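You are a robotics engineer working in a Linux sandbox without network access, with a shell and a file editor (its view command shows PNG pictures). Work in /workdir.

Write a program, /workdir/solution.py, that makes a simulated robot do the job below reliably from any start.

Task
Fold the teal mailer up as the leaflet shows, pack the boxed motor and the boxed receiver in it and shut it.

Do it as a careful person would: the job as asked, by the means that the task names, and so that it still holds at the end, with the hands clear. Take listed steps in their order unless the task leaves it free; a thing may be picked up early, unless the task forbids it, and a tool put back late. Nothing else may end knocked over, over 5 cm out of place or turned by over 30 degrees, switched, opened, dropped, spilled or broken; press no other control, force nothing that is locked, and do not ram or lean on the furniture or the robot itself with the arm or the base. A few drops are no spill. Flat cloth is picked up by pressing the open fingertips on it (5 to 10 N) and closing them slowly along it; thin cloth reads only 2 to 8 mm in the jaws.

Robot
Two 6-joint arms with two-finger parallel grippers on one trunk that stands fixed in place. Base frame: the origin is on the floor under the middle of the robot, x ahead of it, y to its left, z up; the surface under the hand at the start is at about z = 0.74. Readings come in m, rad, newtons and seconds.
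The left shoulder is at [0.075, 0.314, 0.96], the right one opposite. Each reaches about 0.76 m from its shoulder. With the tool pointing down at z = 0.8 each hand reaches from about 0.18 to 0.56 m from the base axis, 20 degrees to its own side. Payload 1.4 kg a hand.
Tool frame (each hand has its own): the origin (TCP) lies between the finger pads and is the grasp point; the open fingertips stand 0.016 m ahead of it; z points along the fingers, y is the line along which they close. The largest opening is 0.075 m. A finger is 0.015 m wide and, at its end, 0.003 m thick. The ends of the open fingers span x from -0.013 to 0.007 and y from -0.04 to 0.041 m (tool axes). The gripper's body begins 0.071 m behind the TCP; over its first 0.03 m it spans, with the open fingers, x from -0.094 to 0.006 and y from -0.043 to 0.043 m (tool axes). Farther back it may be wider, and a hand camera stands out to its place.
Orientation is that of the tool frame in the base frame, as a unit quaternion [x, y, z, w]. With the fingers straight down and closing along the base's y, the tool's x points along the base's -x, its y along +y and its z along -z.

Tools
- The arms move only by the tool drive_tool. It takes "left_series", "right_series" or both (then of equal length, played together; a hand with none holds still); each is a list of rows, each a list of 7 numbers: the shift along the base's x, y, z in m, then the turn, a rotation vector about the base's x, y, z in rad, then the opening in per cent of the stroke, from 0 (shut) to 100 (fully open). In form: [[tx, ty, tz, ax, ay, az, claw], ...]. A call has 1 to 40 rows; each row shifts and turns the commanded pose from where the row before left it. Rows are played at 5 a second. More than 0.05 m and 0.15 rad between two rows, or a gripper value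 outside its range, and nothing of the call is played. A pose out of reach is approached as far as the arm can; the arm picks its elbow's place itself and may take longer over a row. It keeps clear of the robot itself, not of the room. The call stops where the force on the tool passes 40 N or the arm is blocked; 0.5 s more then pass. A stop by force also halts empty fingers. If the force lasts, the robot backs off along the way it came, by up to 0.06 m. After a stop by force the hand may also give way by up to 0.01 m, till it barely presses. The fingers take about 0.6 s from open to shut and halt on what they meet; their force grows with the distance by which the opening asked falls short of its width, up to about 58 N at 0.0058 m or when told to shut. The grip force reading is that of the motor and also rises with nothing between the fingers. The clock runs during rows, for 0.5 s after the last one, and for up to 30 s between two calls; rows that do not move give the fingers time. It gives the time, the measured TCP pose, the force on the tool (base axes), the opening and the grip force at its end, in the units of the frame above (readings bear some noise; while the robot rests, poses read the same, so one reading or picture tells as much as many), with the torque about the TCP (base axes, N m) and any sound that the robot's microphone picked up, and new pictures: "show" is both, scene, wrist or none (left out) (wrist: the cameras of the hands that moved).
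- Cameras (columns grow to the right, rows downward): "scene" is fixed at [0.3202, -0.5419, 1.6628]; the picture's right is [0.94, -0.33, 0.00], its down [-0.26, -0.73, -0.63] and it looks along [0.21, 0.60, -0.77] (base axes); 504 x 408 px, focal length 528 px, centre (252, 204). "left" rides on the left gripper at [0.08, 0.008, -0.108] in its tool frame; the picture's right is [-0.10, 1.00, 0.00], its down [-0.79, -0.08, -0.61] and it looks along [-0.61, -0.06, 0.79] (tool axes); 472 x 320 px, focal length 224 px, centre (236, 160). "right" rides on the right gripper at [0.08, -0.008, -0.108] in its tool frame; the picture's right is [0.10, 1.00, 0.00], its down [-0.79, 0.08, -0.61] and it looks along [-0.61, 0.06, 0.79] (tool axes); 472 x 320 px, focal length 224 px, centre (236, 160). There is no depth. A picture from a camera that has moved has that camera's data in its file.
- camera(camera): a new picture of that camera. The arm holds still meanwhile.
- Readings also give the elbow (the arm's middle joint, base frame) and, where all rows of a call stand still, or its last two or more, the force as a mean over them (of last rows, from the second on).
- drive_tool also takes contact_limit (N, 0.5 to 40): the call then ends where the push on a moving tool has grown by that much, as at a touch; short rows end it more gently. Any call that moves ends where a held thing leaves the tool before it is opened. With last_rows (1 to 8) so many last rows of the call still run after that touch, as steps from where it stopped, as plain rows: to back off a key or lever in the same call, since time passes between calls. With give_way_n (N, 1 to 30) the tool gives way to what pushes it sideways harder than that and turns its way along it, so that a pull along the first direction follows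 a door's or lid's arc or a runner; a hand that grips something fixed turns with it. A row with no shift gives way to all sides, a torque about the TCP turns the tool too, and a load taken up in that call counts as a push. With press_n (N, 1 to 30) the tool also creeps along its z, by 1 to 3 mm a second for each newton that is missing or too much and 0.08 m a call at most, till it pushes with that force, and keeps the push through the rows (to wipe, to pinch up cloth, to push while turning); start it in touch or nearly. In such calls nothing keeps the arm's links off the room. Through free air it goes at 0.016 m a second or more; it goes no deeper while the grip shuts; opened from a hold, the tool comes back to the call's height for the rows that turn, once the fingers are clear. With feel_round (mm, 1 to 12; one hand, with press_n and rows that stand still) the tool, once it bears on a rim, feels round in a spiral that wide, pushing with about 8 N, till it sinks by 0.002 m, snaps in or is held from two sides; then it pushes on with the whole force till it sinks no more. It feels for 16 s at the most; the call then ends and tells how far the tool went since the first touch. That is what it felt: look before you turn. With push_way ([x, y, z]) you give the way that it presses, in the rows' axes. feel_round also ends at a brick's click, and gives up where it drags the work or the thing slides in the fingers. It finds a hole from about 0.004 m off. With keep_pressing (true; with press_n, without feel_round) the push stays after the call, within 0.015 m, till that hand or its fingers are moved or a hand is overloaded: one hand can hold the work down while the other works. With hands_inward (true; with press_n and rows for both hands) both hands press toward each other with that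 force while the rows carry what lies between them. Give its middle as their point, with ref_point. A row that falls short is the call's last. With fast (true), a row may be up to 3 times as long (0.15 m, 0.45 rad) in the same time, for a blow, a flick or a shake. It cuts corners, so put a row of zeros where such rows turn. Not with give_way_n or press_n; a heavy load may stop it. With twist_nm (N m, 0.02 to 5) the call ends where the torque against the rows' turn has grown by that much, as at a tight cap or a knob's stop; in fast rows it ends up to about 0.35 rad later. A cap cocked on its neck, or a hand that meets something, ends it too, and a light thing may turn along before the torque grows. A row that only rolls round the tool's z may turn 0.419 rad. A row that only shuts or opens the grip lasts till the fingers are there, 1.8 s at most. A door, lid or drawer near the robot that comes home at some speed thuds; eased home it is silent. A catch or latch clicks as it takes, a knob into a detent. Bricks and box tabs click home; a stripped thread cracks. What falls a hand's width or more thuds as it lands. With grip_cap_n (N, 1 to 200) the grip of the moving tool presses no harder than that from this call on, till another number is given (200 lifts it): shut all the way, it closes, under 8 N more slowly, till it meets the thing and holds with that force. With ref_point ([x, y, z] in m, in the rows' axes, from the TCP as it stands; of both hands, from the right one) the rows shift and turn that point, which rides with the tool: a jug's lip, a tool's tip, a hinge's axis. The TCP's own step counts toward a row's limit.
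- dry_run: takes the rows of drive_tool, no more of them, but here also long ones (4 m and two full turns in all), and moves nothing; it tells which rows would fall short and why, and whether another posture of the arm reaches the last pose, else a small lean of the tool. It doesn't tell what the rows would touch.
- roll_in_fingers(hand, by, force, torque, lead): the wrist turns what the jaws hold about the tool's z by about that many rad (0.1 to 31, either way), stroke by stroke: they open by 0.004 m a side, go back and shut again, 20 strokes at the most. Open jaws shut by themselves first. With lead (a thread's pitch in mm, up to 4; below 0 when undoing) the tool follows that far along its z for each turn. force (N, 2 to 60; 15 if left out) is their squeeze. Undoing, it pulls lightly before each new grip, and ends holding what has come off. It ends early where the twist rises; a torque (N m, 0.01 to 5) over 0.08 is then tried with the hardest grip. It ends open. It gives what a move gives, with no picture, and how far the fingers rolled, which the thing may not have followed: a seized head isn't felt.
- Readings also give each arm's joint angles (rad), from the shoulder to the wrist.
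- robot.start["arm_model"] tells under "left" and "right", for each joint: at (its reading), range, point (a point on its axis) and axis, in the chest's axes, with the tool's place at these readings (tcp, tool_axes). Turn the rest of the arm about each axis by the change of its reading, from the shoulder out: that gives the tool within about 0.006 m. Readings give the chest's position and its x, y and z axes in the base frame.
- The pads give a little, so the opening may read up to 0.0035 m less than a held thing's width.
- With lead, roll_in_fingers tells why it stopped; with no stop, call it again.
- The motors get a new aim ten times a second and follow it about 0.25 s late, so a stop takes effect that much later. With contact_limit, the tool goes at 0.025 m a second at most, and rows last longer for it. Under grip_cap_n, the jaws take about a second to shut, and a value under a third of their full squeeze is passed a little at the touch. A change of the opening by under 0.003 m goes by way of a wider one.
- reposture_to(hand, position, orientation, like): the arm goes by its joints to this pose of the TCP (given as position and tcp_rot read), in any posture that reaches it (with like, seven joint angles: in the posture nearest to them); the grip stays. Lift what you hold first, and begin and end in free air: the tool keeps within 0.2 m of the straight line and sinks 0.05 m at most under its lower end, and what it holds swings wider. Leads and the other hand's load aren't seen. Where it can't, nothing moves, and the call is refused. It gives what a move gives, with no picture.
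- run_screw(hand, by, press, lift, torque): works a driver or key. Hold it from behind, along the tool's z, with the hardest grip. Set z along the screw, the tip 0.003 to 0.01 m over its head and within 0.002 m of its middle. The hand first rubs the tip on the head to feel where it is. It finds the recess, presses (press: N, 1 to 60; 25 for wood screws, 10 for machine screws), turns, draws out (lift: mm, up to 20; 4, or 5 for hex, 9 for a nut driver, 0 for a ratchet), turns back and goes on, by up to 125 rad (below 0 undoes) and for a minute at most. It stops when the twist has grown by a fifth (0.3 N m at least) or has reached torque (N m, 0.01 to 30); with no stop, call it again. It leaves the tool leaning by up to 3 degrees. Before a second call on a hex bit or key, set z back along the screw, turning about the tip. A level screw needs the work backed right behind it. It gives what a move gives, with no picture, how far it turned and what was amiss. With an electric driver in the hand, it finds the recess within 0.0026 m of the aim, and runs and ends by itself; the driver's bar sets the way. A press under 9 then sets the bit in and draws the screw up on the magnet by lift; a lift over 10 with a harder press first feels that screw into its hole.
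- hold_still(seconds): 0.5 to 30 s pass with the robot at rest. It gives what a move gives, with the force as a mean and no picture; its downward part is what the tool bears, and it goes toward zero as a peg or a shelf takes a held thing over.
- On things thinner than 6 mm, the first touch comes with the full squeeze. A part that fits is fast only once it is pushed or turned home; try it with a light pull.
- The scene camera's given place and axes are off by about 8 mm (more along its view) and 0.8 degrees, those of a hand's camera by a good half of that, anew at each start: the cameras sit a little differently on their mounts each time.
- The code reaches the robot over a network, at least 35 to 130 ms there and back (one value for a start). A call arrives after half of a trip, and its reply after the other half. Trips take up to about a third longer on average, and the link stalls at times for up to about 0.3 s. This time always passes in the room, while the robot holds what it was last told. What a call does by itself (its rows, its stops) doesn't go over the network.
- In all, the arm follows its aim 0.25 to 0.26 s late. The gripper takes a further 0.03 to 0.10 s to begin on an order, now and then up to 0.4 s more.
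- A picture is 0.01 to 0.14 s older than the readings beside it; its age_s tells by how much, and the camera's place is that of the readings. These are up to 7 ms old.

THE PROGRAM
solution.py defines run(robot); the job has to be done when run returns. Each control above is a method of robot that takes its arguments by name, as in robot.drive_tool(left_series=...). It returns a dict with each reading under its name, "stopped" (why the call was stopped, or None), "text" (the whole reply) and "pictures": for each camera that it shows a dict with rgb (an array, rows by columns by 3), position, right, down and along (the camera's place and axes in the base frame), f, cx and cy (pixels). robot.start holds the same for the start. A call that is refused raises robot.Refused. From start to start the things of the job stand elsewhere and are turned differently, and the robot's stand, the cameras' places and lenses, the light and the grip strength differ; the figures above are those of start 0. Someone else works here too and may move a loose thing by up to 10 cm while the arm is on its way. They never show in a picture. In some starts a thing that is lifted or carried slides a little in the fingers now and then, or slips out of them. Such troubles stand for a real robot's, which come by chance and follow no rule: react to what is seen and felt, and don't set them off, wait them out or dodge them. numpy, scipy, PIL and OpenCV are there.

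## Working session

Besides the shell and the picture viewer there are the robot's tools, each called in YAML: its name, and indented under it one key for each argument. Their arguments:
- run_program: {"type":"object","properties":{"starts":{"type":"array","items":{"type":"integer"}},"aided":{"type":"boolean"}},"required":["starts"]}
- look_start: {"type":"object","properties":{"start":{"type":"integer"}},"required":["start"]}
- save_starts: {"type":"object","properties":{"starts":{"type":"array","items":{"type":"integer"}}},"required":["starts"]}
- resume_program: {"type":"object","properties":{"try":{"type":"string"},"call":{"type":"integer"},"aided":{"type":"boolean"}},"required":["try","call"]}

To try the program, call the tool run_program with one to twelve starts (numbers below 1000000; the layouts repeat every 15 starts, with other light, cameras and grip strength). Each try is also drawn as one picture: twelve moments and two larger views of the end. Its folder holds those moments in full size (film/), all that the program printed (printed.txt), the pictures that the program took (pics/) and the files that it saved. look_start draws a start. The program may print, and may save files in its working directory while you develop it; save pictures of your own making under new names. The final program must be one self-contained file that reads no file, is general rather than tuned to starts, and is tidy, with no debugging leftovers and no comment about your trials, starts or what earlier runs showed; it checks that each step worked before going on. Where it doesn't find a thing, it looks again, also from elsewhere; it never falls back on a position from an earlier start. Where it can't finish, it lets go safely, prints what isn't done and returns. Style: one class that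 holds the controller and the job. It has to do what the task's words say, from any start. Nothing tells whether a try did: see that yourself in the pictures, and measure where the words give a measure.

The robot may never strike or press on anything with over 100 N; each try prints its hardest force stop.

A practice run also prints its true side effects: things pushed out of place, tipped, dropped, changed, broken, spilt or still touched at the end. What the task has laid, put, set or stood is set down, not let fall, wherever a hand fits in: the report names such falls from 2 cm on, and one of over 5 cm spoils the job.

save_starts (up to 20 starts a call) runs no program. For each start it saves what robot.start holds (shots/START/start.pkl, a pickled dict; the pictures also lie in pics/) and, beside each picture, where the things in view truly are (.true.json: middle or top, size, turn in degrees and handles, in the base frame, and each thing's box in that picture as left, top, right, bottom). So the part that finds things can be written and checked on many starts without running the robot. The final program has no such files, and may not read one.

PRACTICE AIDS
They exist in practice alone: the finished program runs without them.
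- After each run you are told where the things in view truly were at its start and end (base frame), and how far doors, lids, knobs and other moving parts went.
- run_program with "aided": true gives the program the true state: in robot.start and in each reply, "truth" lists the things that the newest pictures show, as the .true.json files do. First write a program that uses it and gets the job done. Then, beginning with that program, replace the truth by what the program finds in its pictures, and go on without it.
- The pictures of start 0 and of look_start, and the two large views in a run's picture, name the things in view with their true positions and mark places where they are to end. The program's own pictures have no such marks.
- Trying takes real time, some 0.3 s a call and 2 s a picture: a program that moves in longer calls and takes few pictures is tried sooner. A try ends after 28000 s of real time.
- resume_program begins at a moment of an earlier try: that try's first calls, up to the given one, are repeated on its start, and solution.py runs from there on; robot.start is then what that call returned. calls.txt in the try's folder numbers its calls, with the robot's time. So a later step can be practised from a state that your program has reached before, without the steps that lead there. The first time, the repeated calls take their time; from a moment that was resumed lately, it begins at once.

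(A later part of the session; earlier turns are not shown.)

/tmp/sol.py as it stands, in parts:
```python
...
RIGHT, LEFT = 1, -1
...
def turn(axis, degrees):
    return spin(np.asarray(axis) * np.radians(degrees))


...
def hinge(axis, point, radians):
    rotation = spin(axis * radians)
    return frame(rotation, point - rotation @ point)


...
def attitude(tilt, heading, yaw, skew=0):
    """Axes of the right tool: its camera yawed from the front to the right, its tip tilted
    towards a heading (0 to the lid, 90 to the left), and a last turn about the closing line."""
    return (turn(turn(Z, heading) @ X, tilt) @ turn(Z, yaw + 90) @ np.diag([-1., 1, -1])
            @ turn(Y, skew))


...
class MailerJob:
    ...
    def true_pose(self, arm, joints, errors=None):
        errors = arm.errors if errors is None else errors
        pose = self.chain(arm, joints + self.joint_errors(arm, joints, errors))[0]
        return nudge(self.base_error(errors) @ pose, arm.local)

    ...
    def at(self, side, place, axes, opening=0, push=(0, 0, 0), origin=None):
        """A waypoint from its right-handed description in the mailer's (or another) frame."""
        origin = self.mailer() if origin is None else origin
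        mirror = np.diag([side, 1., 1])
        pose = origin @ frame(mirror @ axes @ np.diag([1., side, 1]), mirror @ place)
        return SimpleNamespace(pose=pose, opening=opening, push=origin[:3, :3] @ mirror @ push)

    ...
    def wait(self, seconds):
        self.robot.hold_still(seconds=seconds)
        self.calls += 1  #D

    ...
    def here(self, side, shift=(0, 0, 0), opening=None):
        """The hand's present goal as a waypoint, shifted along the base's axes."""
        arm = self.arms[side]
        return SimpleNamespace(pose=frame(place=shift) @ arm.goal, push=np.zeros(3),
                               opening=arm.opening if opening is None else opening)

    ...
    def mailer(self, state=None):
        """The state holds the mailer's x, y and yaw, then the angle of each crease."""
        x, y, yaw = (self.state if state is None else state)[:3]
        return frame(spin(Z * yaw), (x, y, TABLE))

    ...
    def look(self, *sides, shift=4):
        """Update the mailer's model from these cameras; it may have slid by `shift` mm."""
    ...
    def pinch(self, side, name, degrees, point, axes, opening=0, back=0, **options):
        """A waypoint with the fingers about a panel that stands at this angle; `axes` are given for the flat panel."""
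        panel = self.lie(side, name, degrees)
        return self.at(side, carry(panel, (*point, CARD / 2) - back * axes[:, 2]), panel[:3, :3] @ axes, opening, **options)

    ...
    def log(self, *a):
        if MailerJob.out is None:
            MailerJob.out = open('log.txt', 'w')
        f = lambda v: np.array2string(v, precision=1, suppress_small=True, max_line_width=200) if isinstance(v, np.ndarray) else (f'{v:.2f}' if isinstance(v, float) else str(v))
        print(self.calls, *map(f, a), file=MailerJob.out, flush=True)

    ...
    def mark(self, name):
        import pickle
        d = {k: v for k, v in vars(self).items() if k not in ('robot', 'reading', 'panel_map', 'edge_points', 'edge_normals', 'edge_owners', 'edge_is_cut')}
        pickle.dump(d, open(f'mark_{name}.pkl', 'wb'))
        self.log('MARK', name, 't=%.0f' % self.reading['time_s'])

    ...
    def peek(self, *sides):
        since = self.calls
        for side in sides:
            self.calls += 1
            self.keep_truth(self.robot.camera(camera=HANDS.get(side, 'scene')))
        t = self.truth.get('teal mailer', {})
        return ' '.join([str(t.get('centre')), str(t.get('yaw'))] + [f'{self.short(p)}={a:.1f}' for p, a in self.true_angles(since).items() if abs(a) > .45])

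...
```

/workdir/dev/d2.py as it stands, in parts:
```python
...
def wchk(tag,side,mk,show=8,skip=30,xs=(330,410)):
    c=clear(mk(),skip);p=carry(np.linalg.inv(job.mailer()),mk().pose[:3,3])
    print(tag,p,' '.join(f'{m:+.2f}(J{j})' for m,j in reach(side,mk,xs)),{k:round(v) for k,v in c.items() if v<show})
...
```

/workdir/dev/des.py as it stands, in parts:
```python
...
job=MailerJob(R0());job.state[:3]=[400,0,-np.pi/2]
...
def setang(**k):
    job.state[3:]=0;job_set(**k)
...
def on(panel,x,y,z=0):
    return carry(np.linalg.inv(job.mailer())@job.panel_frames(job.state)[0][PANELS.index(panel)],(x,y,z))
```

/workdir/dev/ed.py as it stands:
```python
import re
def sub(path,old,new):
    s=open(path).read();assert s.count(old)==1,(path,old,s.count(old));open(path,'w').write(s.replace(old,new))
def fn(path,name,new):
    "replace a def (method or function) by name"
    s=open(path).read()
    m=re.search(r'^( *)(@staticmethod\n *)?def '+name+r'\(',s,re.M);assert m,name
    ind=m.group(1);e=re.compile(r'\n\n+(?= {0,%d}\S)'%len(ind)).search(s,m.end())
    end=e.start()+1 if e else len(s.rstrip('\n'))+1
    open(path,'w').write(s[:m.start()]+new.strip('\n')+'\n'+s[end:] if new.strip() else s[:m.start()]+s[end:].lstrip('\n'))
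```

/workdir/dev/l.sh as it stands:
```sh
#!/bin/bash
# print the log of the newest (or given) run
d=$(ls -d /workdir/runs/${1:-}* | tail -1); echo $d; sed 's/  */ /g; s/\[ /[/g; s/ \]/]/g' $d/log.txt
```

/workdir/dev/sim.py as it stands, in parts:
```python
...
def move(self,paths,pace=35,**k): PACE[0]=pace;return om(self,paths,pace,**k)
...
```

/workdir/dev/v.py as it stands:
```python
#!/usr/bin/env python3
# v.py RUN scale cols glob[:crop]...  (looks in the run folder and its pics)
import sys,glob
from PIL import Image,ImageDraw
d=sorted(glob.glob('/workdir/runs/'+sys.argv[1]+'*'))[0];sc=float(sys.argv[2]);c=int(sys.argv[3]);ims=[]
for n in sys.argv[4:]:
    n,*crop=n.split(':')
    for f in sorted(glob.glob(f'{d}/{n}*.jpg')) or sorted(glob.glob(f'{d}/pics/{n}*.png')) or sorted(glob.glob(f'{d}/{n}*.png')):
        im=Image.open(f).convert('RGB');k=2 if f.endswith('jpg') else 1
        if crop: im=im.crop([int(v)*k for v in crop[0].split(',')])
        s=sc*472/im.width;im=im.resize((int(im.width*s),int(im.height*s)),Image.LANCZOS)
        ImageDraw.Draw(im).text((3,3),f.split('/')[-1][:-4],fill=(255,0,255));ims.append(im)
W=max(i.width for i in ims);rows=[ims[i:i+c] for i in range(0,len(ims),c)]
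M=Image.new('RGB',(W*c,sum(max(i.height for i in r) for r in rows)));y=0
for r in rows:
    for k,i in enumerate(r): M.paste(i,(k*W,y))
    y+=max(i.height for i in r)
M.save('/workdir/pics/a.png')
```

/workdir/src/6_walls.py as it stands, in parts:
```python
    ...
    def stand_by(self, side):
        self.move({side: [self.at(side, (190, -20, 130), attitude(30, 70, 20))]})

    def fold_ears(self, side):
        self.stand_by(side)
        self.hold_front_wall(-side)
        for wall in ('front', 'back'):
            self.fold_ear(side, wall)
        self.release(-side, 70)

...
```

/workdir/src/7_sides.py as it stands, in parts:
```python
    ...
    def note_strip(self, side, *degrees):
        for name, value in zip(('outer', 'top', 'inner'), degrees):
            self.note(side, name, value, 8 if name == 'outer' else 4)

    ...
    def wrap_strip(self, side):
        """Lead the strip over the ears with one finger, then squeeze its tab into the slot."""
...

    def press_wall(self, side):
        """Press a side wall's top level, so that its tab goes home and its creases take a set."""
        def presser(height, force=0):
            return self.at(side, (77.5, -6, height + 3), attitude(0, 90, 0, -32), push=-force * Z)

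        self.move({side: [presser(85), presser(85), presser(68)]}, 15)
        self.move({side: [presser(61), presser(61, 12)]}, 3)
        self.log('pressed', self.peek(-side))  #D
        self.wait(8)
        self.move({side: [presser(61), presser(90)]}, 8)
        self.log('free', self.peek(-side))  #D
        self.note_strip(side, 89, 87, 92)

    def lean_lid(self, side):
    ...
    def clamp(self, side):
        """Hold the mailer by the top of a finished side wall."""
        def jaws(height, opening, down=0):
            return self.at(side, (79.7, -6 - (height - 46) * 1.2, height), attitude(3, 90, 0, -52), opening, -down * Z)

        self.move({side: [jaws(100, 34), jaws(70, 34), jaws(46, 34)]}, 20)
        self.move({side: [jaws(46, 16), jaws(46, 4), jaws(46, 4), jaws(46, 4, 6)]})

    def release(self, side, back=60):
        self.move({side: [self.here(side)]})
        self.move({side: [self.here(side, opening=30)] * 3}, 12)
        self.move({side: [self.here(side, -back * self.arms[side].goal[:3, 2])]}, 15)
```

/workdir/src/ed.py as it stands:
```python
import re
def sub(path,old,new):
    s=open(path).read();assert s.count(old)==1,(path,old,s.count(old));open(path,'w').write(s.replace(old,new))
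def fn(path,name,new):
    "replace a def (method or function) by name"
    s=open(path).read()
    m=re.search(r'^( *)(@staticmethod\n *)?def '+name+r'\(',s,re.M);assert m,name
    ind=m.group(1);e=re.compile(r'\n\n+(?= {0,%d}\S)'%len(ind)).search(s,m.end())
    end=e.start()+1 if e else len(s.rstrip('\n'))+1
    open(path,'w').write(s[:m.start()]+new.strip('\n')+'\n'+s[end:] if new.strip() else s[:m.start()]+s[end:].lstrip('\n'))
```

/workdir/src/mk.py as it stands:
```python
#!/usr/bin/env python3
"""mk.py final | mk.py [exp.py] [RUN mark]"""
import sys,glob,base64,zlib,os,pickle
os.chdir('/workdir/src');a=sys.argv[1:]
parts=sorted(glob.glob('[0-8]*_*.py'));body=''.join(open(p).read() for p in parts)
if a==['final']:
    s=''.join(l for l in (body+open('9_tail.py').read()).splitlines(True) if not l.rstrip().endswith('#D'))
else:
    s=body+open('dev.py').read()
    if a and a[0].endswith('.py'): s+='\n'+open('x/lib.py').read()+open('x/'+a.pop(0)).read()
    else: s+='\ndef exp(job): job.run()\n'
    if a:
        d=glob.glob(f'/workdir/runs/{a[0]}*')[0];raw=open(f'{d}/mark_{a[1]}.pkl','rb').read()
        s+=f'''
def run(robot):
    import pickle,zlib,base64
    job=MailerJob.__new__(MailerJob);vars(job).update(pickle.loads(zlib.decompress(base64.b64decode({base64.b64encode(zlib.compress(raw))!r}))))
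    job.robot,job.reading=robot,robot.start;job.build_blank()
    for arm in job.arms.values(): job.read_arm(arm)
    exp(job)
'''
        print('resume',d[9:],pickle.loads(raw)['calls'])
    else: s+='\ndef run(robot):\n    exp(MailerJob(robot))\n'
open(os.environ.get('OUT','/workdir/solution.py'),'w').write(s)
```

```bash
cd /workdir; dev/l.sh | cut -c1-230
```

```text
/workdir/runs/083_start11
119 front ear [0.408, -0.019, 0.742] -89.0 front=89.0 back=45.1 Rfe=151.6 Rbe=20.7 Lfe=-0.5
123 LOOK [1] 0.89/239 [408. -4.] -86.8 d [-1.1 0.4] front=90(89) back=45(45) lid=8 Rfe=96~3(91) Rbe=21(21)
127 back ear [0.408, -0.018, 0.741] -89.0 front=89.1 back=29.3 lid=7.7 Rfe=90.8 Rbe=142.6 Lo=0.6
131 LOOK [1] 0.86/191 [407.3 -3.9] -86.5 d [-0.7 0.1] front=89(89) back=37(38) lid=8 Rfe=91~3(91) Rbe=88(85)
142 front ear [0.407, -0.019, 0.742] -89.0 front=88.8 back=40.0 Rfe=90.8 Rbe=85.0 Lfe=153.3
146 LOOK [-1] 0.85/261 [406.9 -4.9] -87.0 d [-0.4 -1.] front=90(89) back=39(40) lid=8 Rfe=91~3(91) Rbe=85(85) Lfe=97~3(92)
150 back ear [0.407, -0.019, 0.741] -89.0 back=29.5 lid=7.5 tuck=0.5 Rbe=85.0 Ro=0.9 Lfe=92.1 Lbe=145.0
154 LOOK [-1] 0.82/200 [406.3 -5.3] -87.4 d [-0.7 -0.4] front=90 back=39(39) lid=8(8) Rfe=91~3 Rbe=85(85) Lfe=92~3(92) Lbe=90(87)
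157 MARK ears t=329
163 under [0.419, -0.019, 0.771] -89.0 front=80.0 back=40.4 lid=7.0 tuck=0.5 Rbe=84.9 Ro=0.7 Lfe=92.1 Lbe=86.6
167 pinned [0.408, -0.018, 0.741] -87.0 front=79.9 back=40.6 lid=7.0 Rfe=90.7 Rbe=84.9 Ro=7.3 Rt=3.8 Ri=3.3 Lfe=92.1 Lbe=86.5 Lo=0.8
169 raised [0.408, -0.018, 0.741] -87.0 front=79.9 back=40.6 lid=7.0 Rfe=90.7 Rbe=86.2 Ro=86.1 Rt=7.1 Ri=6.3 Lfe=92.1 Lbe=86.5 Lo=0.8
173 LOOK [1, -1] 0.68/332 [404.8 -4.6] -85.2 d [-1.5 0.7] front=81(80) back=40(41) lid=7(7) Rfe=91(91) Rbe=85(85) Ro=40(40) Rt=3~3(1) Ri=3~3(1) Lfe=91(92) Lbe=87(86)
180 under [0.42, -0.017, 0.771] -87.0 front=79.9 back=40.9 lid=6.6 Rfe=90.7 Rbe=85.0 Ro=39.3 Rt=1.2 Lbe=86.5 Lo=0.5
184 pinned [0.409, -0.019, 0.741] -89.0 front=79.9 back=41.3 lid=6.6 Rfe=90.7 Rbe=85.0 Ro=38.7 Rt=1.2 Lfe=92.0 Lbe=86.5 Lo=6.9 Lt=3.5 Li=3.0
186 raised [0.409, -0.018, 0.741] -89.0 front=79.8 back=41.3 lid=6.6 Rfe=90.7 Rbe=85.0 Ro=38.7 Rt=1.2 Lfe=92.0 Lbe=87.5 Lo=87.7 Lt=7.1 Li=6.2
190 LOOK [-1, 1] 0.68/330 [408.3 -4.6] -86.5 d [3.4 -0.] front=80(80) back=42(41) lid=6(7) Rfe=91(91) Rbe=85(85) Ro=38(39) Ri=3~3 Lfe=92(92) Lbe=86(87) Lo=39(41) Lt=4~3(1) Li=4~3(1)
194 LOOK [1, -1] 0.76/478 [409.2 -4.2] -86.5 d [0.9 0.5] front=80 back=42 lid=6 Rfe=91(91) Rbe=85(85) Ro=38(39) Lfe=92(92) Lbe=87(87) Lo=41(41)
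194 MARK lifted t=409
195 l [81.4 50.4 84.8] e [0.3 0. 0.7] F [-0. -0.1 -0.1] w30
196 l [80. 49.4 37.4] e [-0. 0.2 -1.7] F [-0. 0. 0.3] w2
197 l [83.5 12. 20.6] e [3.5 -7. -9.] F [0.3 0.3 -18.] w2
198 LOOK [1] 0.88/261 [414.3 1.1] -83.1 d [5.1 5.3] front=79(80) back=90(90) lid=7(7) Rfe=91 Rbe=85 Ro=38 Lfe=92(92) Lbe=86~4(86) Lo=41(41)
199 r [49.3 17.8 156.] e [1.3 -1.3 -1.7] F [-0.1 -0.1 0.4] w0
200 r [45.3 107.1 138.9] e [-2.7 -1.2 1.6] F [0.4 1. -0.8] w0
201 leant [0.421, -0.021, 0.743] -80.0 front=79.7 back=90.1 lid=-34.7 tuck=-1.6 Rbe=84.9 Rt=1.1 Lfe=91.9 Lbe=81.3 Lo=26.9 Lt=1.2 Li=1.3
203 r [48. 12.7 166.4] e [-0. 0.3 -0.6] F [0.4 -0.9 1.2] w0
204 r [189.5 -21.2 129.7] e [-0.5 -1.2 -0.3] F [0.1 0.3 0.3] w0
205 LOOK [1] 0.90/257 [421.7 -0.8] -77.4 d [7.4 -1.9] front=79(80) back=90(90) lid=-18(-18) Rfe=91 Rbe=85 Ro=38 Lfe=92(92) Lbe=81~4(81) Lo=25(25)
205 MARK held t=440
209 (90, 75, 10) [0.421, -0.02, 0.742] -80.0 front=79.7 Rfe=90.6 Rbe=90.0 Ro=90.4 Rt=76.9 Ri=11.6 Lfe=91.9 Lbe=81.6 Lo=25.8 Lt=1.2 Li=1.3
211 (88, 90, 60) [0.421, -0.02, 0.742] -80.0 front=80.1 Rfe=89.3 Rbe=89.4 Ro=89.7 Rt=88.4 Ri=60.1 Lfe=91.9 Lbe=81.4 Lo=24.5 Lt=1.2 Li=1.2
213 r [81.2 -13.2 20.1] e [3.2 -1.2 -0.9] F [-0.7 0.8 -1.5] w16 stopped in row 9 (right hand): the held thing left the tool; the commanded pose is now the measured one
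217 13 [0.42, -0.019, 0.742] -81.0 front=79.8 Rfe=89.5 Rbe=89.4 Ro=89.8 Rt=70.3 Ri=108.0 Lfe=91.8 Lbe=82.3 Lo=26.7 Lt=1.2 Li=1.2
220 11.50 [0.419, -0.018, 0.741] -82.0 front=78.9 Rfe=89.6 Rbe=89.4 Ro=89.8 Rt=74.8 Ri=105.1 Lfe=91.8 Lbe=82.9 Lo=29.3 Lt=1.2 Li=1.2
223 10 [0.419, -0.019, 0.741] -81.0 front=78.9 Rfe=89.3 Rbe=89.4 Ro=89.7 Rt=79.8 Ri=100.6 Lfe=91.8 Lbe=82.6 Lo=28.3 Lt=1.2 Li=1.2
225 r [81.2 -14.2 22.6] e [0.2 -2.2 7.6] F [0.1 3.1 -8.9] w9 heard: click
226 8 [0.419, -0.018, 0.741] -81.0 front=78.9 Rfe=89.9 Rbe=89.8 Ro=90.4 Rt=79.8 Ri=100.6 Lfe=91.8 Lbe=82.7 Lo=29.0 Lt=1.2 Li=1.2
228 open [0.419, -0.018, 0.742] -81.0 front=78.9 Rfe=89.3 Rbe=89.4 Ro=89.6 Rt=78.8 Ri=100.3 Lfe=91.8 Lbe=82.7 Lo=29.0 Lt=1.2 Li=1.2
230 LOOK [1] 0.94/105 [421. -3.] -79.1 d [-0.7 -2.2] front=79 back=91 lid=-18 Rfe=89(89) Rbe=89(89) Ro=87(90) Rt=79~4(79) Ri=101~4(100) Lfe=92(92) Lbe=81(83) Lo=29(29)
233 pressed [0.419, -0.018, 0.741] -81.0 Rfe=89.4 Rbe=89.4 Ro=89.7 Rt=84.1 Ri=95.1 Lfe=91.8 Lbe=82.7 Lo=29.3 Lt=1.2 Li=1.2
236 free [0.419, -0.018, 0.742] -82.0 Rfe=89.7 Rbe=89.3 Ro=89.5 Rt=85.0 Ri=94.3 Lfe=91.8 Lbe=82.7 Lo=29.4 Lt=1.1 Li=1.2
243 LOOK [1, -1] 0.08/315 [419.4 -2.4] -78.8 d [-1.6 0.5] front=79(79) back=79(80) lid=-16(-16) Rfe=89 Rbe=89(89) Ro=89~8(89) Rt=85~4(85) Ri=94~4(94) Lfe=92(92) Lbe=87(86) Lo=33(33)
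```

```bash
cd /workdir; tail -12 runs/083*/calls.txt | cut -c1-200; ls runs/083*/ runs/083*/film; dev/v.py 083 1.3 3 v230 v243 'film/*1[012]*'
```

```text
232 486.3 s drive_tool
233 486.4 s camera
234 495.0 s hold_still
235 497.1 s drive_tool
236 497.2 s camera
237 499.4 s drive_tool
238 501.2 s drive_tool
239 502.6 s drive_tool
240 504.4 s drive_tool
241 506.6 s drive_tool
242 506.7 s camera
243 506.8 s camera
runs/083_start11/:
calls.txt
film
film.png
log.txt
look_123.pkl
look_131.pkl
look_146.pkl
look_154.pkl
look_173.pkl
look_190.pkl
look_194.pkl
look_198.pkl
look_205.pkl
look_230.pkl
look_243.pkl
mark_ears.pkl
mark_held.pkl
mark_lifted.pkl
pics
printed.txt
solution.py
v123_r.jpg
v131_r.jpg
v146_l.jpg
v154_l.jpg
v173_l.jpg
v173_r.jpg
v190_l.jpg
v190_r.jpg
v194_l.jpg
v194_r.jpg
v198_r.jpg
v205_r.jpg
v230_r.jpg
v243_l.jpg
v243_r.jpg

runs/083_start11/film:
00_200s.png
01_211s.png
02_245s.png
03_259s.png
04_296s.png
05_320s.png
06_360s.png
07_379s.png
08_422s.png
09_451s.png
10_503s.png
11_507s.png
```

View /workdir/pics/a.png

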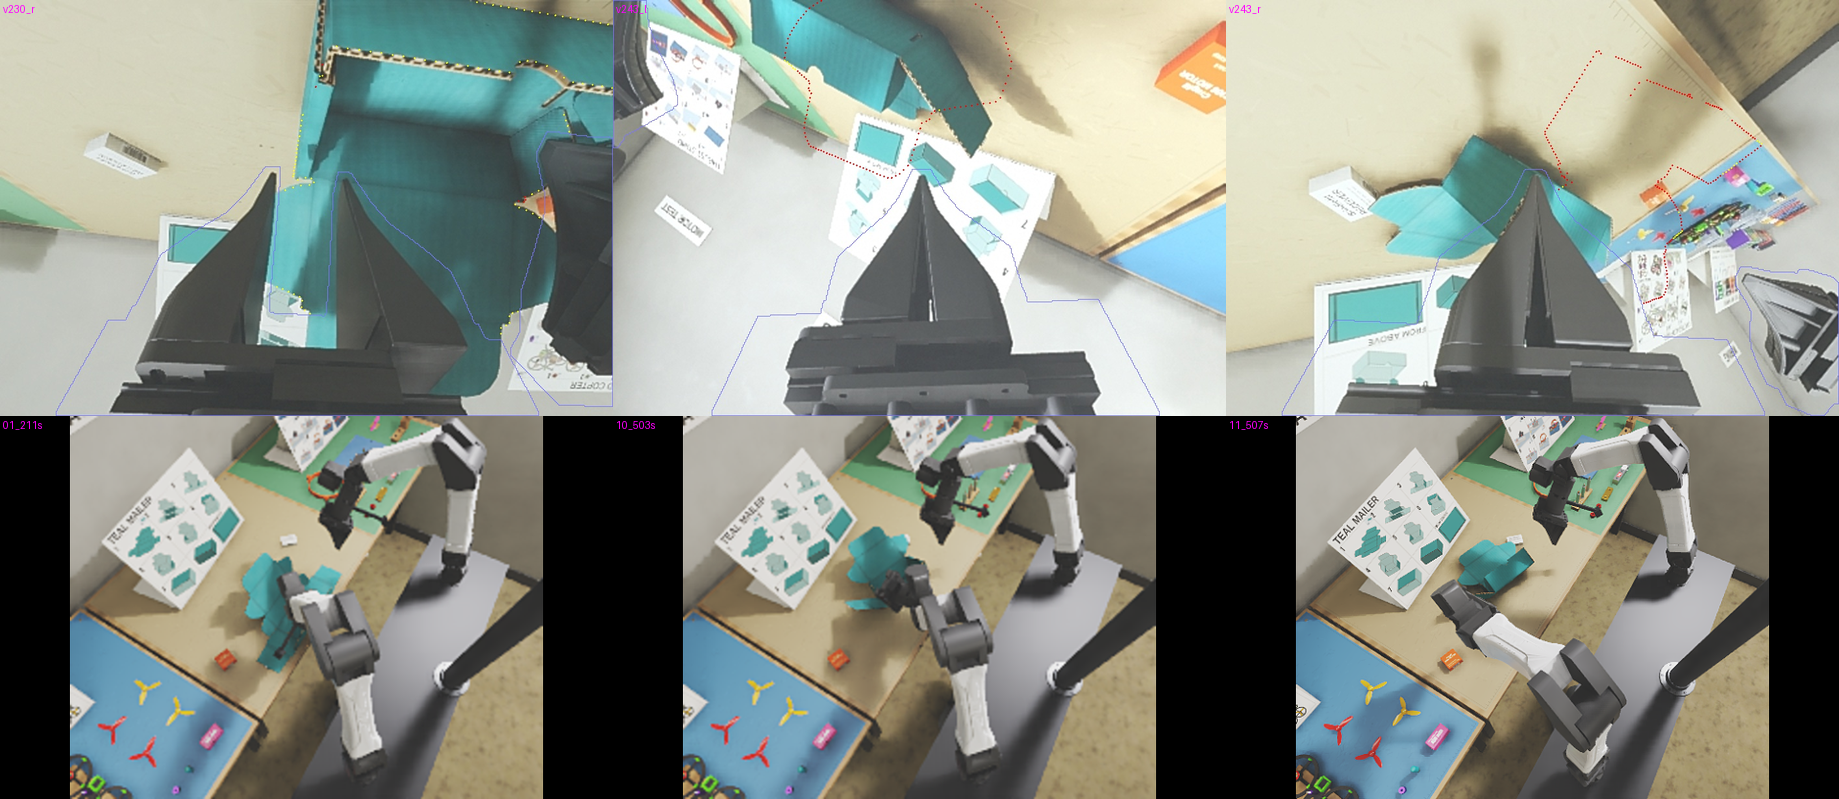

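```bash
cd /workdir/src; python3 - <<'E'
from ed import *
fn('7_sides.py','release','''    def release(self, side, crease=0, degrees=0):
        """Let go of a wall, after easing it back about its crease so that it does not snap."""
        arm, origin = self.arms[side], self.mailer()
        pose = origin @ hinge(X, Y * crease, np.radians(degrees)) @ np.linalg.inv(origin) @ self.true_pose(arm, arm.joints)
        self.move({side: [SimpleNamespace(pose=pose, opening=arm.opening, push=-down * Z) for down in (3, 1)]}, 3)
        self.log('eased', self.peek(-side))  #D
        self.move({side: [self.here(side, opening=opening) for opening in (8, 8, 12, 12, 18, 18)]})
        self.log('opened', self.peek(-side))  #D
        self.move({side: [self.here(side, -75 * pose[:3, 2])]}, 15)
        self.log('out', self.peek(-side))  #D
''')
sub('6_walls.py',"self.release(-side, 70)","self.release(-side, -44.5, 8)")
fn('7_sides.py','press_wall','''    def press_wall(self, side):
        """Press a side wall's top level, so that its tab goes home and its creases take a set."""
        def presser(height, force=0):
            return self.at(side, (76, -2, height), attitude(0, 0, 85, 6), push=-force * Z)

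        self.move({side: [presser(100), presser(68)]})
        self.move({side: [presser(61), presser(61, 12)]}, 3)
        self.log('pressed', self.peek(-side))  #D
        self.wait(8)
        self.move({side: [presser(61), presser(90)]}, 8)
        self.log('free', self.peek(-side))  #D
        self.note_strip(side, 89, 87, 92)
''')
E
cat > x/a.py <<'E'
def exp(j):
    j.verbose=False
    j.look(RIGHT);j.wrap_strip(RIGHT);j.stand_by(RIGHT);j.look(RIGHT);j.mark('wrapped');j.verbose=True;j.release(LEFT,44.5,-10);j.verbose=False;j.stand_by(LEFT);j.look(RIGHT,LEFT,shift=8);j.press_wall(RIGHT);j.stand_by(RIGHT);j.look(RIGHT,LEFT);j.mark('right')
    j.clamp(RIGHT);j.look(LEFT);j.wrap_strip(LEFT);j.stand_by(LEFT);j.release(RIGHT);j.stand_by(RIGHT);j.look(RIGHT,LEFT);j.press_wall(LEFT);j.stand_by(LEFT);j.look(RIGHT,LEFT);j.mark('sides')
E
./mk.py a.py 083 held; python3 ../dev/sim.py | tail -12
```

```text
resume runs/083_start11 205
221 ['run:1381', 'exp:1373', 'wrap_strip:1096'] r:Ri0@0/8s14
224 ['run:1381', 'exp:1373', 'release:1155'] l:lid6@0/6s63 l:tuck7@4/6s63 l:Lbe0@0/6s16 l:Lw3@0/6s54
227 ['run:1381', 'exp:1373', 'press_wall:1104'] r:tuck9@7/14s84
231 ['run:1381', 'exp:1373', 'stand_by:1015'] r:tuck6@2/13s84
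233 ['run:1381', 'exp:1374', 'clamp:1147'] r:Ro0@2/5s14 r:Rt1@1/5s33 r:Ri-1@2/5s21 r:Rfe1@1/5s14
235 ['run:1381', 'exp:1374', 'wrap_strip:1079'] lJ3 0.11
239 ['run:1381', 'exp:1374', 'wrap_strip:1086'] AIMGAP 14@4/9
249 ['run:1381', 'exp:1374', 'wrap_strip:1096'] l:Li0@0/8s14
252 ['run:1381', 'exp:1374', 'release:1155'] r:Ro-0@3/6s21 r:Rt2@1/6s33 r:Ri1@0/6s21
255 ['run:1381', 'exp:1374', 'press_wall:1104'] l:tuck6@7/14s76
259 ['run:1381', 'exp:1374', 'stand_by:1015'] l:tuck3@3/13s76
ok t=132
```

resume_program:
  try: "runs/083_start11"
  call: 205
  aided: true

```text
start 11: the program ran to its end; ended at 581 s after 80 calls; force stops 0; side effects: none; picture: runs/084_start11/film.png
truly, at the start (base frame, m): teal mailer middle [0.485, -0.05, 0.741], turned -88.0 degrees; boxed motor middle [0.521, 0.229, 0.75], turned -107.0 degrees; teal mailer inside top [0.489, -0.05, 0.743], turned -88.0 degrees; boxed receiver middle [0.601, -0.247, 0.748], turned -136.0 degrees; stubby aerial middle [0.418, 0.51, 0.761], turned -90.0 degrees; pink drone battery middle [0.42, 0.42, 0.753], turned -93.0 degrees; red thumb nut middle [0.416, -0.503, 0.747], turned -90.0 degrees; red thumb nut middle [0.416, -0.555, 0.747], turned -90.0 degrees; purple thumb nut middle [0.418, 0.563, 0.748], turned -90.0 degrees; guard post middle [0.49, -0.515, 0.784], turned -90.0 degrees; guard post middle [0.49, -0.56, 0.784], turned -90.0 degrees; brass spacer block middle [0.416, -0.635, 0.746], turned -87.0 degrees; guard post middle [0.49, -0.605, 0.784], turned -90.0 degrees; yellow push-on propeller middle [0.548, 0.408, 0.748], turned -39.0 degrees; red push-on propeller middle [0.548, 0.533, 0.748], turned -70.0 degrees; top plate middle [0.418, 0.725, 0.746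], turned -88.0 degrees
truly, at the end (base frame, m): teal mailer middle [0.425, -0.021, 0.741], turned -79.0 degrees; boxed motor middle [0.521, 0.229, 0.75], turned -107.0 degrees; teal mailer inside top [0.429, -0.02, 0.743], turned -79.0 degrees; boxed receiver middle [0.601, -0.247, 0.748], turned -136.0 degrees; teal mailer left wall top middle [0.41, 0.058, 0.799], turned to 83.9 degrees (shut 90.0, open 0.0); teal mailer right wall top middle [0.441, -0.1, 0.799], turned to 83.8 degrees (shut 90.0, open 0.0); teal mailer left lid wing middle [0.48, 0.084, 0.836], turned to 0.0 degrees (shut 90.0, open 0.0); teal mailer right lid wing middle [0.516, -0.097, 0.836], turned to 0.0 degrees (shut 90.0, open 0.0); teal mailer left front ear middle [0.377, 0.052, 0.773], turned to 89.1 degrees (shut 90.0, open 0.0); teal mailer left outer wall middle [0.409, 0.061, 0.77], turned to 89.3 degrees (shut 90.0, open 0.0); teal mailer right front ear middle [0.408, -0.106, 0.773], turned to 89.2 degrees (shut 90.0, open 0.0); teal mailer right outer wall middle [0.441, -0.103, 0.77], turned to 89.4 degrees (shut 90.0, open 0.0); teal mailer left inner wall middle [0.411, 0.054, 0.772], turned to 95.4 degrees (shut 90.0, open 0.0); teal mailer right inner wall middle [0.44, -0.096, 0.772], turned to 95.4 degrees (shut 90.0, open 0.0); teal mailer left back ear middle [0.44, 0.064, 0.772], turned to 89.2 degrees (shut 90.0, open 0.0); teal mailer right back ear middle [0.471, -0.093, 0.772], turned to 89.2 degrees (shut 90.0, open 0.0)
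truly, parts that move: teal mailer right front ear turns from 90 (shut) to 0 (open) degrees: -0.5 at the start, -0.5 to 152.3 on the way, 89.2 at the end; teal mailer back wall turns from 90 (shut) to 0 (open) degrees: 45.2 at the start, 29.4 to 89.6 on the way, 78.6 at the end; teal mailer lid turns from 90 (shut) to 0 (open) degrees: 7.7 at the start, -30.2 to 7.7 on the way, -14.6 at the end; teal mailer left lid wing turns from 90 (shut) to 0 (open) degrees: 0.1 at the start, 0 to 0.1 on the way, 0 at the end; teal mailer left back ear turns from 90 (shut) to 0 (open) degrees: 0 at the start, 0 to 143 on the way, 89.2 at the end; teal mailer front wall turns from 90 (shut) to 0 (open) degrees: 79.7 at the start, 74 to 89.2 on the way, 74 at the end; teal mailer left front ear turns from 90 (shut) to 0 (open) degrees: -0.5 at the start, -0.5 to 141.7 on the way, 89.1 at the end; teal mailer left outer wall turns from 90 (shut) to 0 (open) degrees: 0.2 at the start, 0.1 to 92.9 on the way, 89.3 at the end
```

```bash
cd /workdir; dev/l.sh | cut -c1-230
```

```text
/workdir/runs/084_start11
206 LOOK [1] 0.89/264 [424.6 -3.6] -74.4 d [2.9 -2.8] front=79(79) back=89(89) lid=-15(-15) Rfe=91 Rbe=85 Ro=39 Lfe=84(84) Lbe=78~4(78) Lo=25(26)
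210 (90, 75, 10) [0.422, -0.023, 0.742] -78.0 front=79.4 Rfe=90.5 Rbe=90.0 Ro=90.4 Rt=74.7 Ri=12.0 Lfe=84.0 Lbe=78.7 Lo=25.8 Lt=1.2 Li=1.3
212 (88, 90, 60) [0.423, -0.023, 0.742] -78.0 front=79.7 Rfe=89.3 Rbe=89.4 Ro=89.7 Rt=87.7 Ri=60.0 Lfe=84.0 Lbe=78.5 Lo=24.9 Lt=1.2 Li=1.3
217 13 [0.423, -0.022, 0.741] -78.0 front=74.1 Rfe=89.5 Rbe=89.4 Ro=89.7 Rt=76.0 Ri=103.1 Lfe=83.9 Lbe=78.6 Lo=23.6 Lt=1.2 Li=1.2
220 11.50 [0.423, -0.022, 0.741] -78.0 front=74.0 Rfe=89.7 Rbe=89.3 Ro=89.6 Rt=80.1 Ri=99.2 Lfe=83.9 Lbe=78.8 Lo=23.5 Lt=1.2 Li=1.2
222 r [82.4 -14.2 13.] e [1.4 -2.2 -2.] F [-0.2 0.1 -3.7] w10 heard: click
223 10 [0.423, -0.022, 0.741] -78.0 front=74.0 Rfe=89.8 Rbe=89.7 Ro=90.3 Rt=82.2 Ri=98.2 Lfe=83.9 Lbe=78.8 Lo=23.1 Lt=1.2 Li=1.2
225 open [0.423, -0.022, 0.742] -78.0 front=74.0 Rfe=89.7 Rbe=89.3 Ro=89.5 Rt=81.5 Ri=97.7 Lfe=83.9 Lbe=78.9 Lo=23.1 Lt=1.2 Li=1.2
228 LOOK [1] 0.89/132 [422.9 -3.9] -75.8 d [-1.7 -0.3] front=74(74) back=90(90) lid=-15(-15) Rfe=90(90) Rbe=85 Ro=87(90) Rt=81~4(82) Ri=97~4 Lfe=84(84) Lbe=79~4(79) Lo=23(23)
228 MARK wrapped t=478
229 l [81.7 26.8 33.3] e [-2.1 7.4 5.7] F [-0.5 -0.4 -2.4] w2
230 eased [0.423, -0.022, 0.742] -78.0 front=74.0 back=79.7 lid=-14.8 Rfe=89.4 Ro=89.4 Rt=81.3 Lfe=83.9 Lbe=78.8 Lo=29.6 Lt=1.2 Li=1.2
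231 l [80.5 22.2 29.] e [-3.3 2.8 1.4] F [0.7 -0.8 1.8] w18
232 opened [0.423, -0.022, 0.741] -78.0 front=74.0 back=78.9 lid=-14.8 Ro=89.4 Rt=81.3 Ri=97.9 Lfe=83.9 Lbe=78.8 Lo=29.6 Lt=1.2 Li=1.2
233 l [95.8 -25. 86.7] e [1.1 0.4 -0.1] F [-0. -0.2 0.8] w18
234 out [0.423, -0.022, 0.741] -78.0 front=74.0 back=78.9 lid=-14.8 Rfe=89.4 Ro=89.4 Rt=81.3 Lfe=83.9 Lbe=78.8 Lo=29.6 Lt=1.2 Li=1.2
237 LOOK [1, -1] 0.54/391 [422.3 -6.] -75.7 d [-0.6 -2.] front=74 back=89 lid=-15(-15) Rfe=89(89) Rbe=89(89) Ro=89(89) Rt=81~4(81) Ri=98~4(98) Lfe=84(84) Lbe=79(79) Lo=30(30)
240 pressed [0.423, -0.022, 0.742] -78.0 front=74.0 back=78.9 lid=-14.8 tuck=-1.4 Rfe=89.3 Rbe=89.2 Ro=89.4 Rt=83.9 Ri=95.3 Lt=1.2 Li=1.2
243 free [0.423, -0.023, 0.741] -78.0 front=74.0 back=78.8 lid=-14.7 tuck=-1.4 Rfe=89.2 Rbe=89.2 Ro=89.3 Rt=84.0 Ri=95.2 Lt=1.2 Li=1.2
246 LOOK [1, -1] 0.53/384 [422.4 -5.8] -75.4 d [-0.5 -1.8] front=74 back=89 lid=-15 Rfe=89(89) Rbe=89(89) Ro=86(89) Rt=84~4(84) Ri=95~4(95) Lfe=84(84) Lbe=80(79) Lo=30(30)
246 MARK right t=507
249 LOOK [-1] 0.86/189 [423.8 -7.6] -76.4 d [0.9 -3.7] front=74(74) back=79(79) lid=-15(-15) Rfe=89(89) Rbe=89(89) Ro=89~8(89) Rt=85~4(85) Ri=95~4(95) Lfe=84 Lbe=80 Lo=31
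253 (90, 75, 10) [0.423, -0.018, 0.743] -78.0 front=74.0 Rfe=89.2 Rbe=89.2 Ro=89.4 Rt=84.5 Ri=96.0 Lfe=99.7 Lbe=104.4 Lo=92.9 Lt=75.7 Li=12.1
255 (88, 90, 60) [0.423, -0.018, 0.742] -78.0 front=74.0 Rfe=89.2 Rbe=89.2 Ro=89.4 Rt=83.9 Ri=96.5 Lfe=89.8 Lbe=96.0 Lo=90.3 Lt=85.9 Li=62.1
260 13 [0.425, -0.02, 0.742] -78.0 front=74.0 Rfe=89.2 Rbe=89.2 Ro=89.4 Rt=83.8 Ri=96.7 Lfe=89.2 Lbe=89.3 Lo=89.6 Lt=77.1 Li=102.9
262 l [83.6 -18.5 7.9] e [3.4 -6.5 -7.1] F [0.9 -0.5 -0.1] w11 heard: click GAP 31
263 11.50 [0.425, -0.021, 0.743] -78.0 front=74.0 Rfe=89.2 Rbe=89.2 Ro=89.4 Rt=84.1 Ri=96.3 Lfe=89.2 Lbe=89.2 Lo=89.5 Lt=80.4 Li=99.9
265 open [0.425, -0.021, 0.742] -78.0 front=74.0 Rfe=89.2 Rbe=89.2 Ro=89.4 Rt=84.2 Ri=96.2 Lfe=89.2 Lbe=89.2 Lo=89.4 Lt=79.9 Li=99.3
269 eased [0.425, -0.021, 0.743] -78.0 front=74.0 back=78.6 lid=-14.6 Rfe=89.2 Rbe=89.2 Ro=89.4 Rt=84.5 Ri=95.9 Lfe=89.2 Lt=79.9 Li=99.3
271 opened [0.427, -0.02, 0.741] -79.0 front=74.0 back=78.6 lid=-14.6 Rfe=89.2 Rbe=89.2 Ro=89.4 Rt=83.8 Ri=95.4 Lfe=89.2 Lt=79.9 Li=99.3
273 out [0.426, -0.021, 0.741] -79.0 front=74.0 back=78.6 Rfe=89.2 Rbe=89.2 Ro=89.4 Rt=83.8 Ri=95.4 Lfe=89.2 Lo=89.4 Lt=79.9 Li=99.3
276 LOOK [1, -1] 0.84/240 [424.5 -6.8] -76.7 d [0.6 0.8] front=74 back=78 lid=-15(-15) Rfe=89(89) Rbe=89(89) Ro=85(89) Rt=84~4(84) Ri=95~4(95) Lfe=89(89) Lbe=89(89) Lo=86(89) Lt=80~4(80) Li=99~4(99)
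279 pressed [0.425, -0.021, 0.742] -79.0 front=74.0 back=78.6 lid=-14.6 tuck=-1.3 Rt=83.8 Ri=95.4 Lfe=89.2 Lbe=89.2 Lo=89.4 Lt=83.5 Li=95.7
282 free [0.425, -0.021, 0.741] -79.0 front=74.0 back=78.6 lid=-14.6 tuck=-1.3 Rfe=89.2 Rt=83.8 Lfe=89.1 Lbe=89.2 Lo=89.3 Lt=83.9 Li=95.4
285 LOOK [1, -1] 0.88/235 [424.9 -6.3] -76.6 d [0.4 0.6] front=74 back=78 lid=-14(-15) tuck=-3 Rfe=89(89) Rbe=89(89) Ro=89(89) Rt=84~4(84) Ri=95~4(95) Lfe=89(89) Lbe=89(89) Lo=86(89) Lt=84~4(84) Li=95~4(95)
285 MARK sides t=581
```

```bash
cd /workdir
cat > dev/h1.py <<'E'
from d2 import *
base=dict(front=80,back=80,fe=89,be=89,o=89,t=85,i=95,w=92)
for skew in (-15,-30,-45,-60):
  for yaw in (90,):
    for lam,tau in ((-26,0),(-20,50),(-20,100),(25,55),(10,100),(45,60)):
        setang(**base,lid=lam+10,tuck=tau)
        axes=turn(X,180)@np.eye(3)
        # flat tuck: tool points to -y, closing along z
        ax=attitude(-90,0,90,skew)
        wchk(f'{skew} {lam},{tau}',1,lambda:job.pinch(1,'tuck',tau,(40,212),ax),skip=30,xs=(340,420))
E
cd dev; python3 h1.py
```

```text
-15 -26,0 [ 40.  102.9 156.9] -0.41(J0) -1.11(J0) {'tuck': 3}
-15 -20,50 [ 40.   71.3 159.6] +0.78(J3) +1.04(J6) {'tuck': 3}
-15 -20,100 [ 40.   59.2 142.4] +0.15(J3) +0.28(J4) {'tuck': 3}
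-15 25,55 [ 40.   -6.4 139.5] +0.03(J3) +0.18(J3) {'tuck': 3}
-15 10,100 [ 40.   16.1 133.4] -1.01(J4) -0.75(J4) {'front': 0, 'tuck': 3, 'Rfe': 6, 'Rt': 7, 'Ri': 7}
-15 45,60 [ 40.  -30.4 111.7] -1.07(J4) -0.82(J4) {'tuck': 3}
-30 -26,0 [ 40.  102.9 156.9] -0.17(J0) -0.70(J0) {'tuck': 2}
-30 -20,50 [ 40.   71.3 159.6] +0.58(J3) +0.89(J3) {'tuck': 2}
-30 -20,100 [ 40.   59.2 142.4] -0.04(J4) +0.13(J4) {'tuck': 2, 'Rw': 7}
-30 25,55 [ 40.   -6.4 139.5] -0.16(J4) -0.02(J4) {'tuck': 2}
-30 10,100 [ 40.   16.1 133.4] -1.04(J4) -0.79(J4) {'front': -1, 'tuck': 2, 'Rfe': 1, 'Rw': 7, 'Ro': 0, 'Rt': 1, 'Ri': 1}
-30 45,60 [ 40.  -30.4 111.7] -1.11(J4) -0.88(J4) {'tuck': 2}
-45 -26,0 [ 40.  102.9 156.9] +0.11(J4) -0.53(J0) {'tuck': 3}
-45 -20,50 [ 40.   71.3 159.6] +0.43(J3) +0.76(J3) {'tuck': 3}
-45 -20,100 [ 40.   59.2 142.4] -0.18(J4) +0.05(J4) {'tuck': 3, 'Rw': -1}
-45 25,55 [ 40.   -6.4 139.5] -0.42(J4) -0.15(J4) {'tuck': 3}
-45 10,100 [ 40.   16.1 133.4] -1.07(J4) -0.78(J4) {'front': 0, 'tuck': 3, 'Rfe': 2, 'Rw': -1, 'Ro': 1, 'Rt': 1, 'Ri': 1}
-45 45,60 [ 40.  -30.4 111.7] -1.19(J4) -0.91(J4) {'tuck': 3}
-60 -26,0 [ 40.  102.9 156.9] +0.43(J5) -0.17(J0) {'tuck': 3}
-60 -20,50 [ 40.   71.3 159.6] +0.34(J3) +0.68(J3) {'tuck': 3}
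-60 -20,100 [ 40.   59.2 142.4] -0.24(J4) +0.04(J4) {'tuck': 3, 'Rw': -1}
-60 25,55 [ 40.   -6.4 139.5] -0.55(J4) -0.20(J4) {'tuck': 3}
-60 10,100 [ 40.   16.1 133.4] -1.02(J4) -0.70(J4) {'front': 0, 'tuck': 3, 'Rfe': 2, 'Rw': -1, 'Ro': 1, 'Rt': 2, 'Ri': 3}
-60 45,60 [ 40.  -30.4 111.7] -1.21(J4) -0.86(J4) {'tuck': 3}
```

```bash
cd /workdir/dev; cat > h1.py <<'E'
from d2 import *
base=dict(front=80,back=80,fe=89,be=89,o=89,t=85,i=95,w=92)
for skew in (-40,-25,-10,5):
    for lam,tau in ((-26,25),(-26,35),(-20,85),(-26,95),(20,45)):
        setang(**base,lid=lam+10,tuck=tau)
        ax=attitude(-90,0,90,skew)
        wchk(f'{skew} {lam},{tau}',1,lambda:job.pinch(1,'tuck',tau,(35,214),ax),skip=30,xs=(330,410),show=2)
print('L')
for skew in (0,-20):
  for lam,tau,tilt,op in ((-5,45,15,70),(25,100,5,70),(50,100,10,46),(70,100,30,46),(88,90,0,70)):
    setang(**base,lid=lam+10,tuck=tau)
    ax=attitude(tilt,0,90,skew);p=on('tuck',0,187+36,-2)+turn(X,tilt)@Y*op/2
    wchk(f'{skew} {lam},{tau}',1,lambda:job.at(1,p,ax,op),skip=8,xs=(330,410),show=5)
E
python3 h1.py
```

```text
-40 -26,25 [ 35.   92.4 161.4] +0.78(J4) +0.52(J4) {'tuck': 2}
-40 -26,35 [ 35.   87.8 161.1] +0.89(J3) +0.84(J4) {'tuck': 2}
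-40 -20,85 [ 35.   59.3 149.4] -0.03(J3) +0.22(J3) {'tuck': 2}
-40 -26,95 [ 35.   66.9 144.2] -0.03(J3) +0.22(J3) {'tuck': 2}
-40 20,45 [ 35.    0.6 149.4] -0.18(J3) +0.03(J3) {'tuck': 2}
-25 -26,25 [ 35.   92.4 161.4] +0.53(J4) +0.20(J4) {}
-25 -26,35 [ 35.   87.8 161.1] +0.79(J4) +0.60(J4) {}
-25 -20,85 [ 35.   59.3 149.4] +0.10(J3) +0.32(J3) {}
-25 -26,95 [ 35.   66.9 144.2] +0.08(J3) +0.31(J3) {}
-25 20,45 [ 35.    0.6 149.4] -0.01(J3) +0.15(J3) {}
-10 -26,25 [ 35.   92.4 161.4] +0.26(J4) -0.20(J0) {}
-10 -26,35 [ 35.   87.8 161.1] +0.54(J4) +0.30(J4) {}
-10 -20,85 [ 35.   59.3 149.4] +0.30(J3) +0.49(J3) {}
-10 -26,95 [ 35.   66.9 144.2] +0.28(J3) +0.47(J3) {}
-10 20,45 [ 35.    0.6 149.4] +0.23(J3) +0.34(J3) {}
5 -26,25 [ 35.   92.4 161.4] -0.12(J4) -0.53(J0) {}
5 -26,35 [ 35.   87.8 161.1] +0.24(J4) -0.17(J0) {}
5 -20,85 [ 35.   59.3 149.4] +0.54(J5) +0.66(J5) {}
5 -26,95 [ 35.   66.9 144.2] +0.49(J5) +0.63(J5) {}
5 20,45 [ 35.    0.6 149.4] +0.45(J5) +0.57(J5) {}
L
0 -5,45 [  0.   75.3 181.7] +0.34(J4) -0.05(J0) {'tuck': 2}
0 25,100 [  0.   21.6 120.5] +0.45(J4) +0.24(J4) {}
0 50,100 [-0.  -9.7 87.2] +0.69(J4) +0.58(J4) {'lid': 4}
0 70,100 [ -0.  -16.   63.5] +0.81(J3) +1.00(J3) {'lid': 4}
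0 88,90 [-0.  -1.1 24.7] +0.69(J4) +0.49(J4) {'front': 3, 'back': 4, 'lid': -1, 'tuck': 2}
-20 -5,45 [  0.   75.3 181.7] +0.76(J4) +0.60(J4) {'tuck': 0}
-20 25,100 [  0.   21.6 120.5] +0.85(J4) +0.69(J4) {}
-20 50,100 [-0.  -9.7 87.2] +0.73(J3) +0.99(J4) {'lid': 4}
-20 70,100 [ -0.  -16.   63.5] +0.42(J3) +0.62(J3) {'lid': 4}
-20 88,90 [-0.  -1.1 24.7] +0.83(J3) +0.93(J4) {'front': 0, 'back': 2, 'lid': -1, 'tuck': 2}
```

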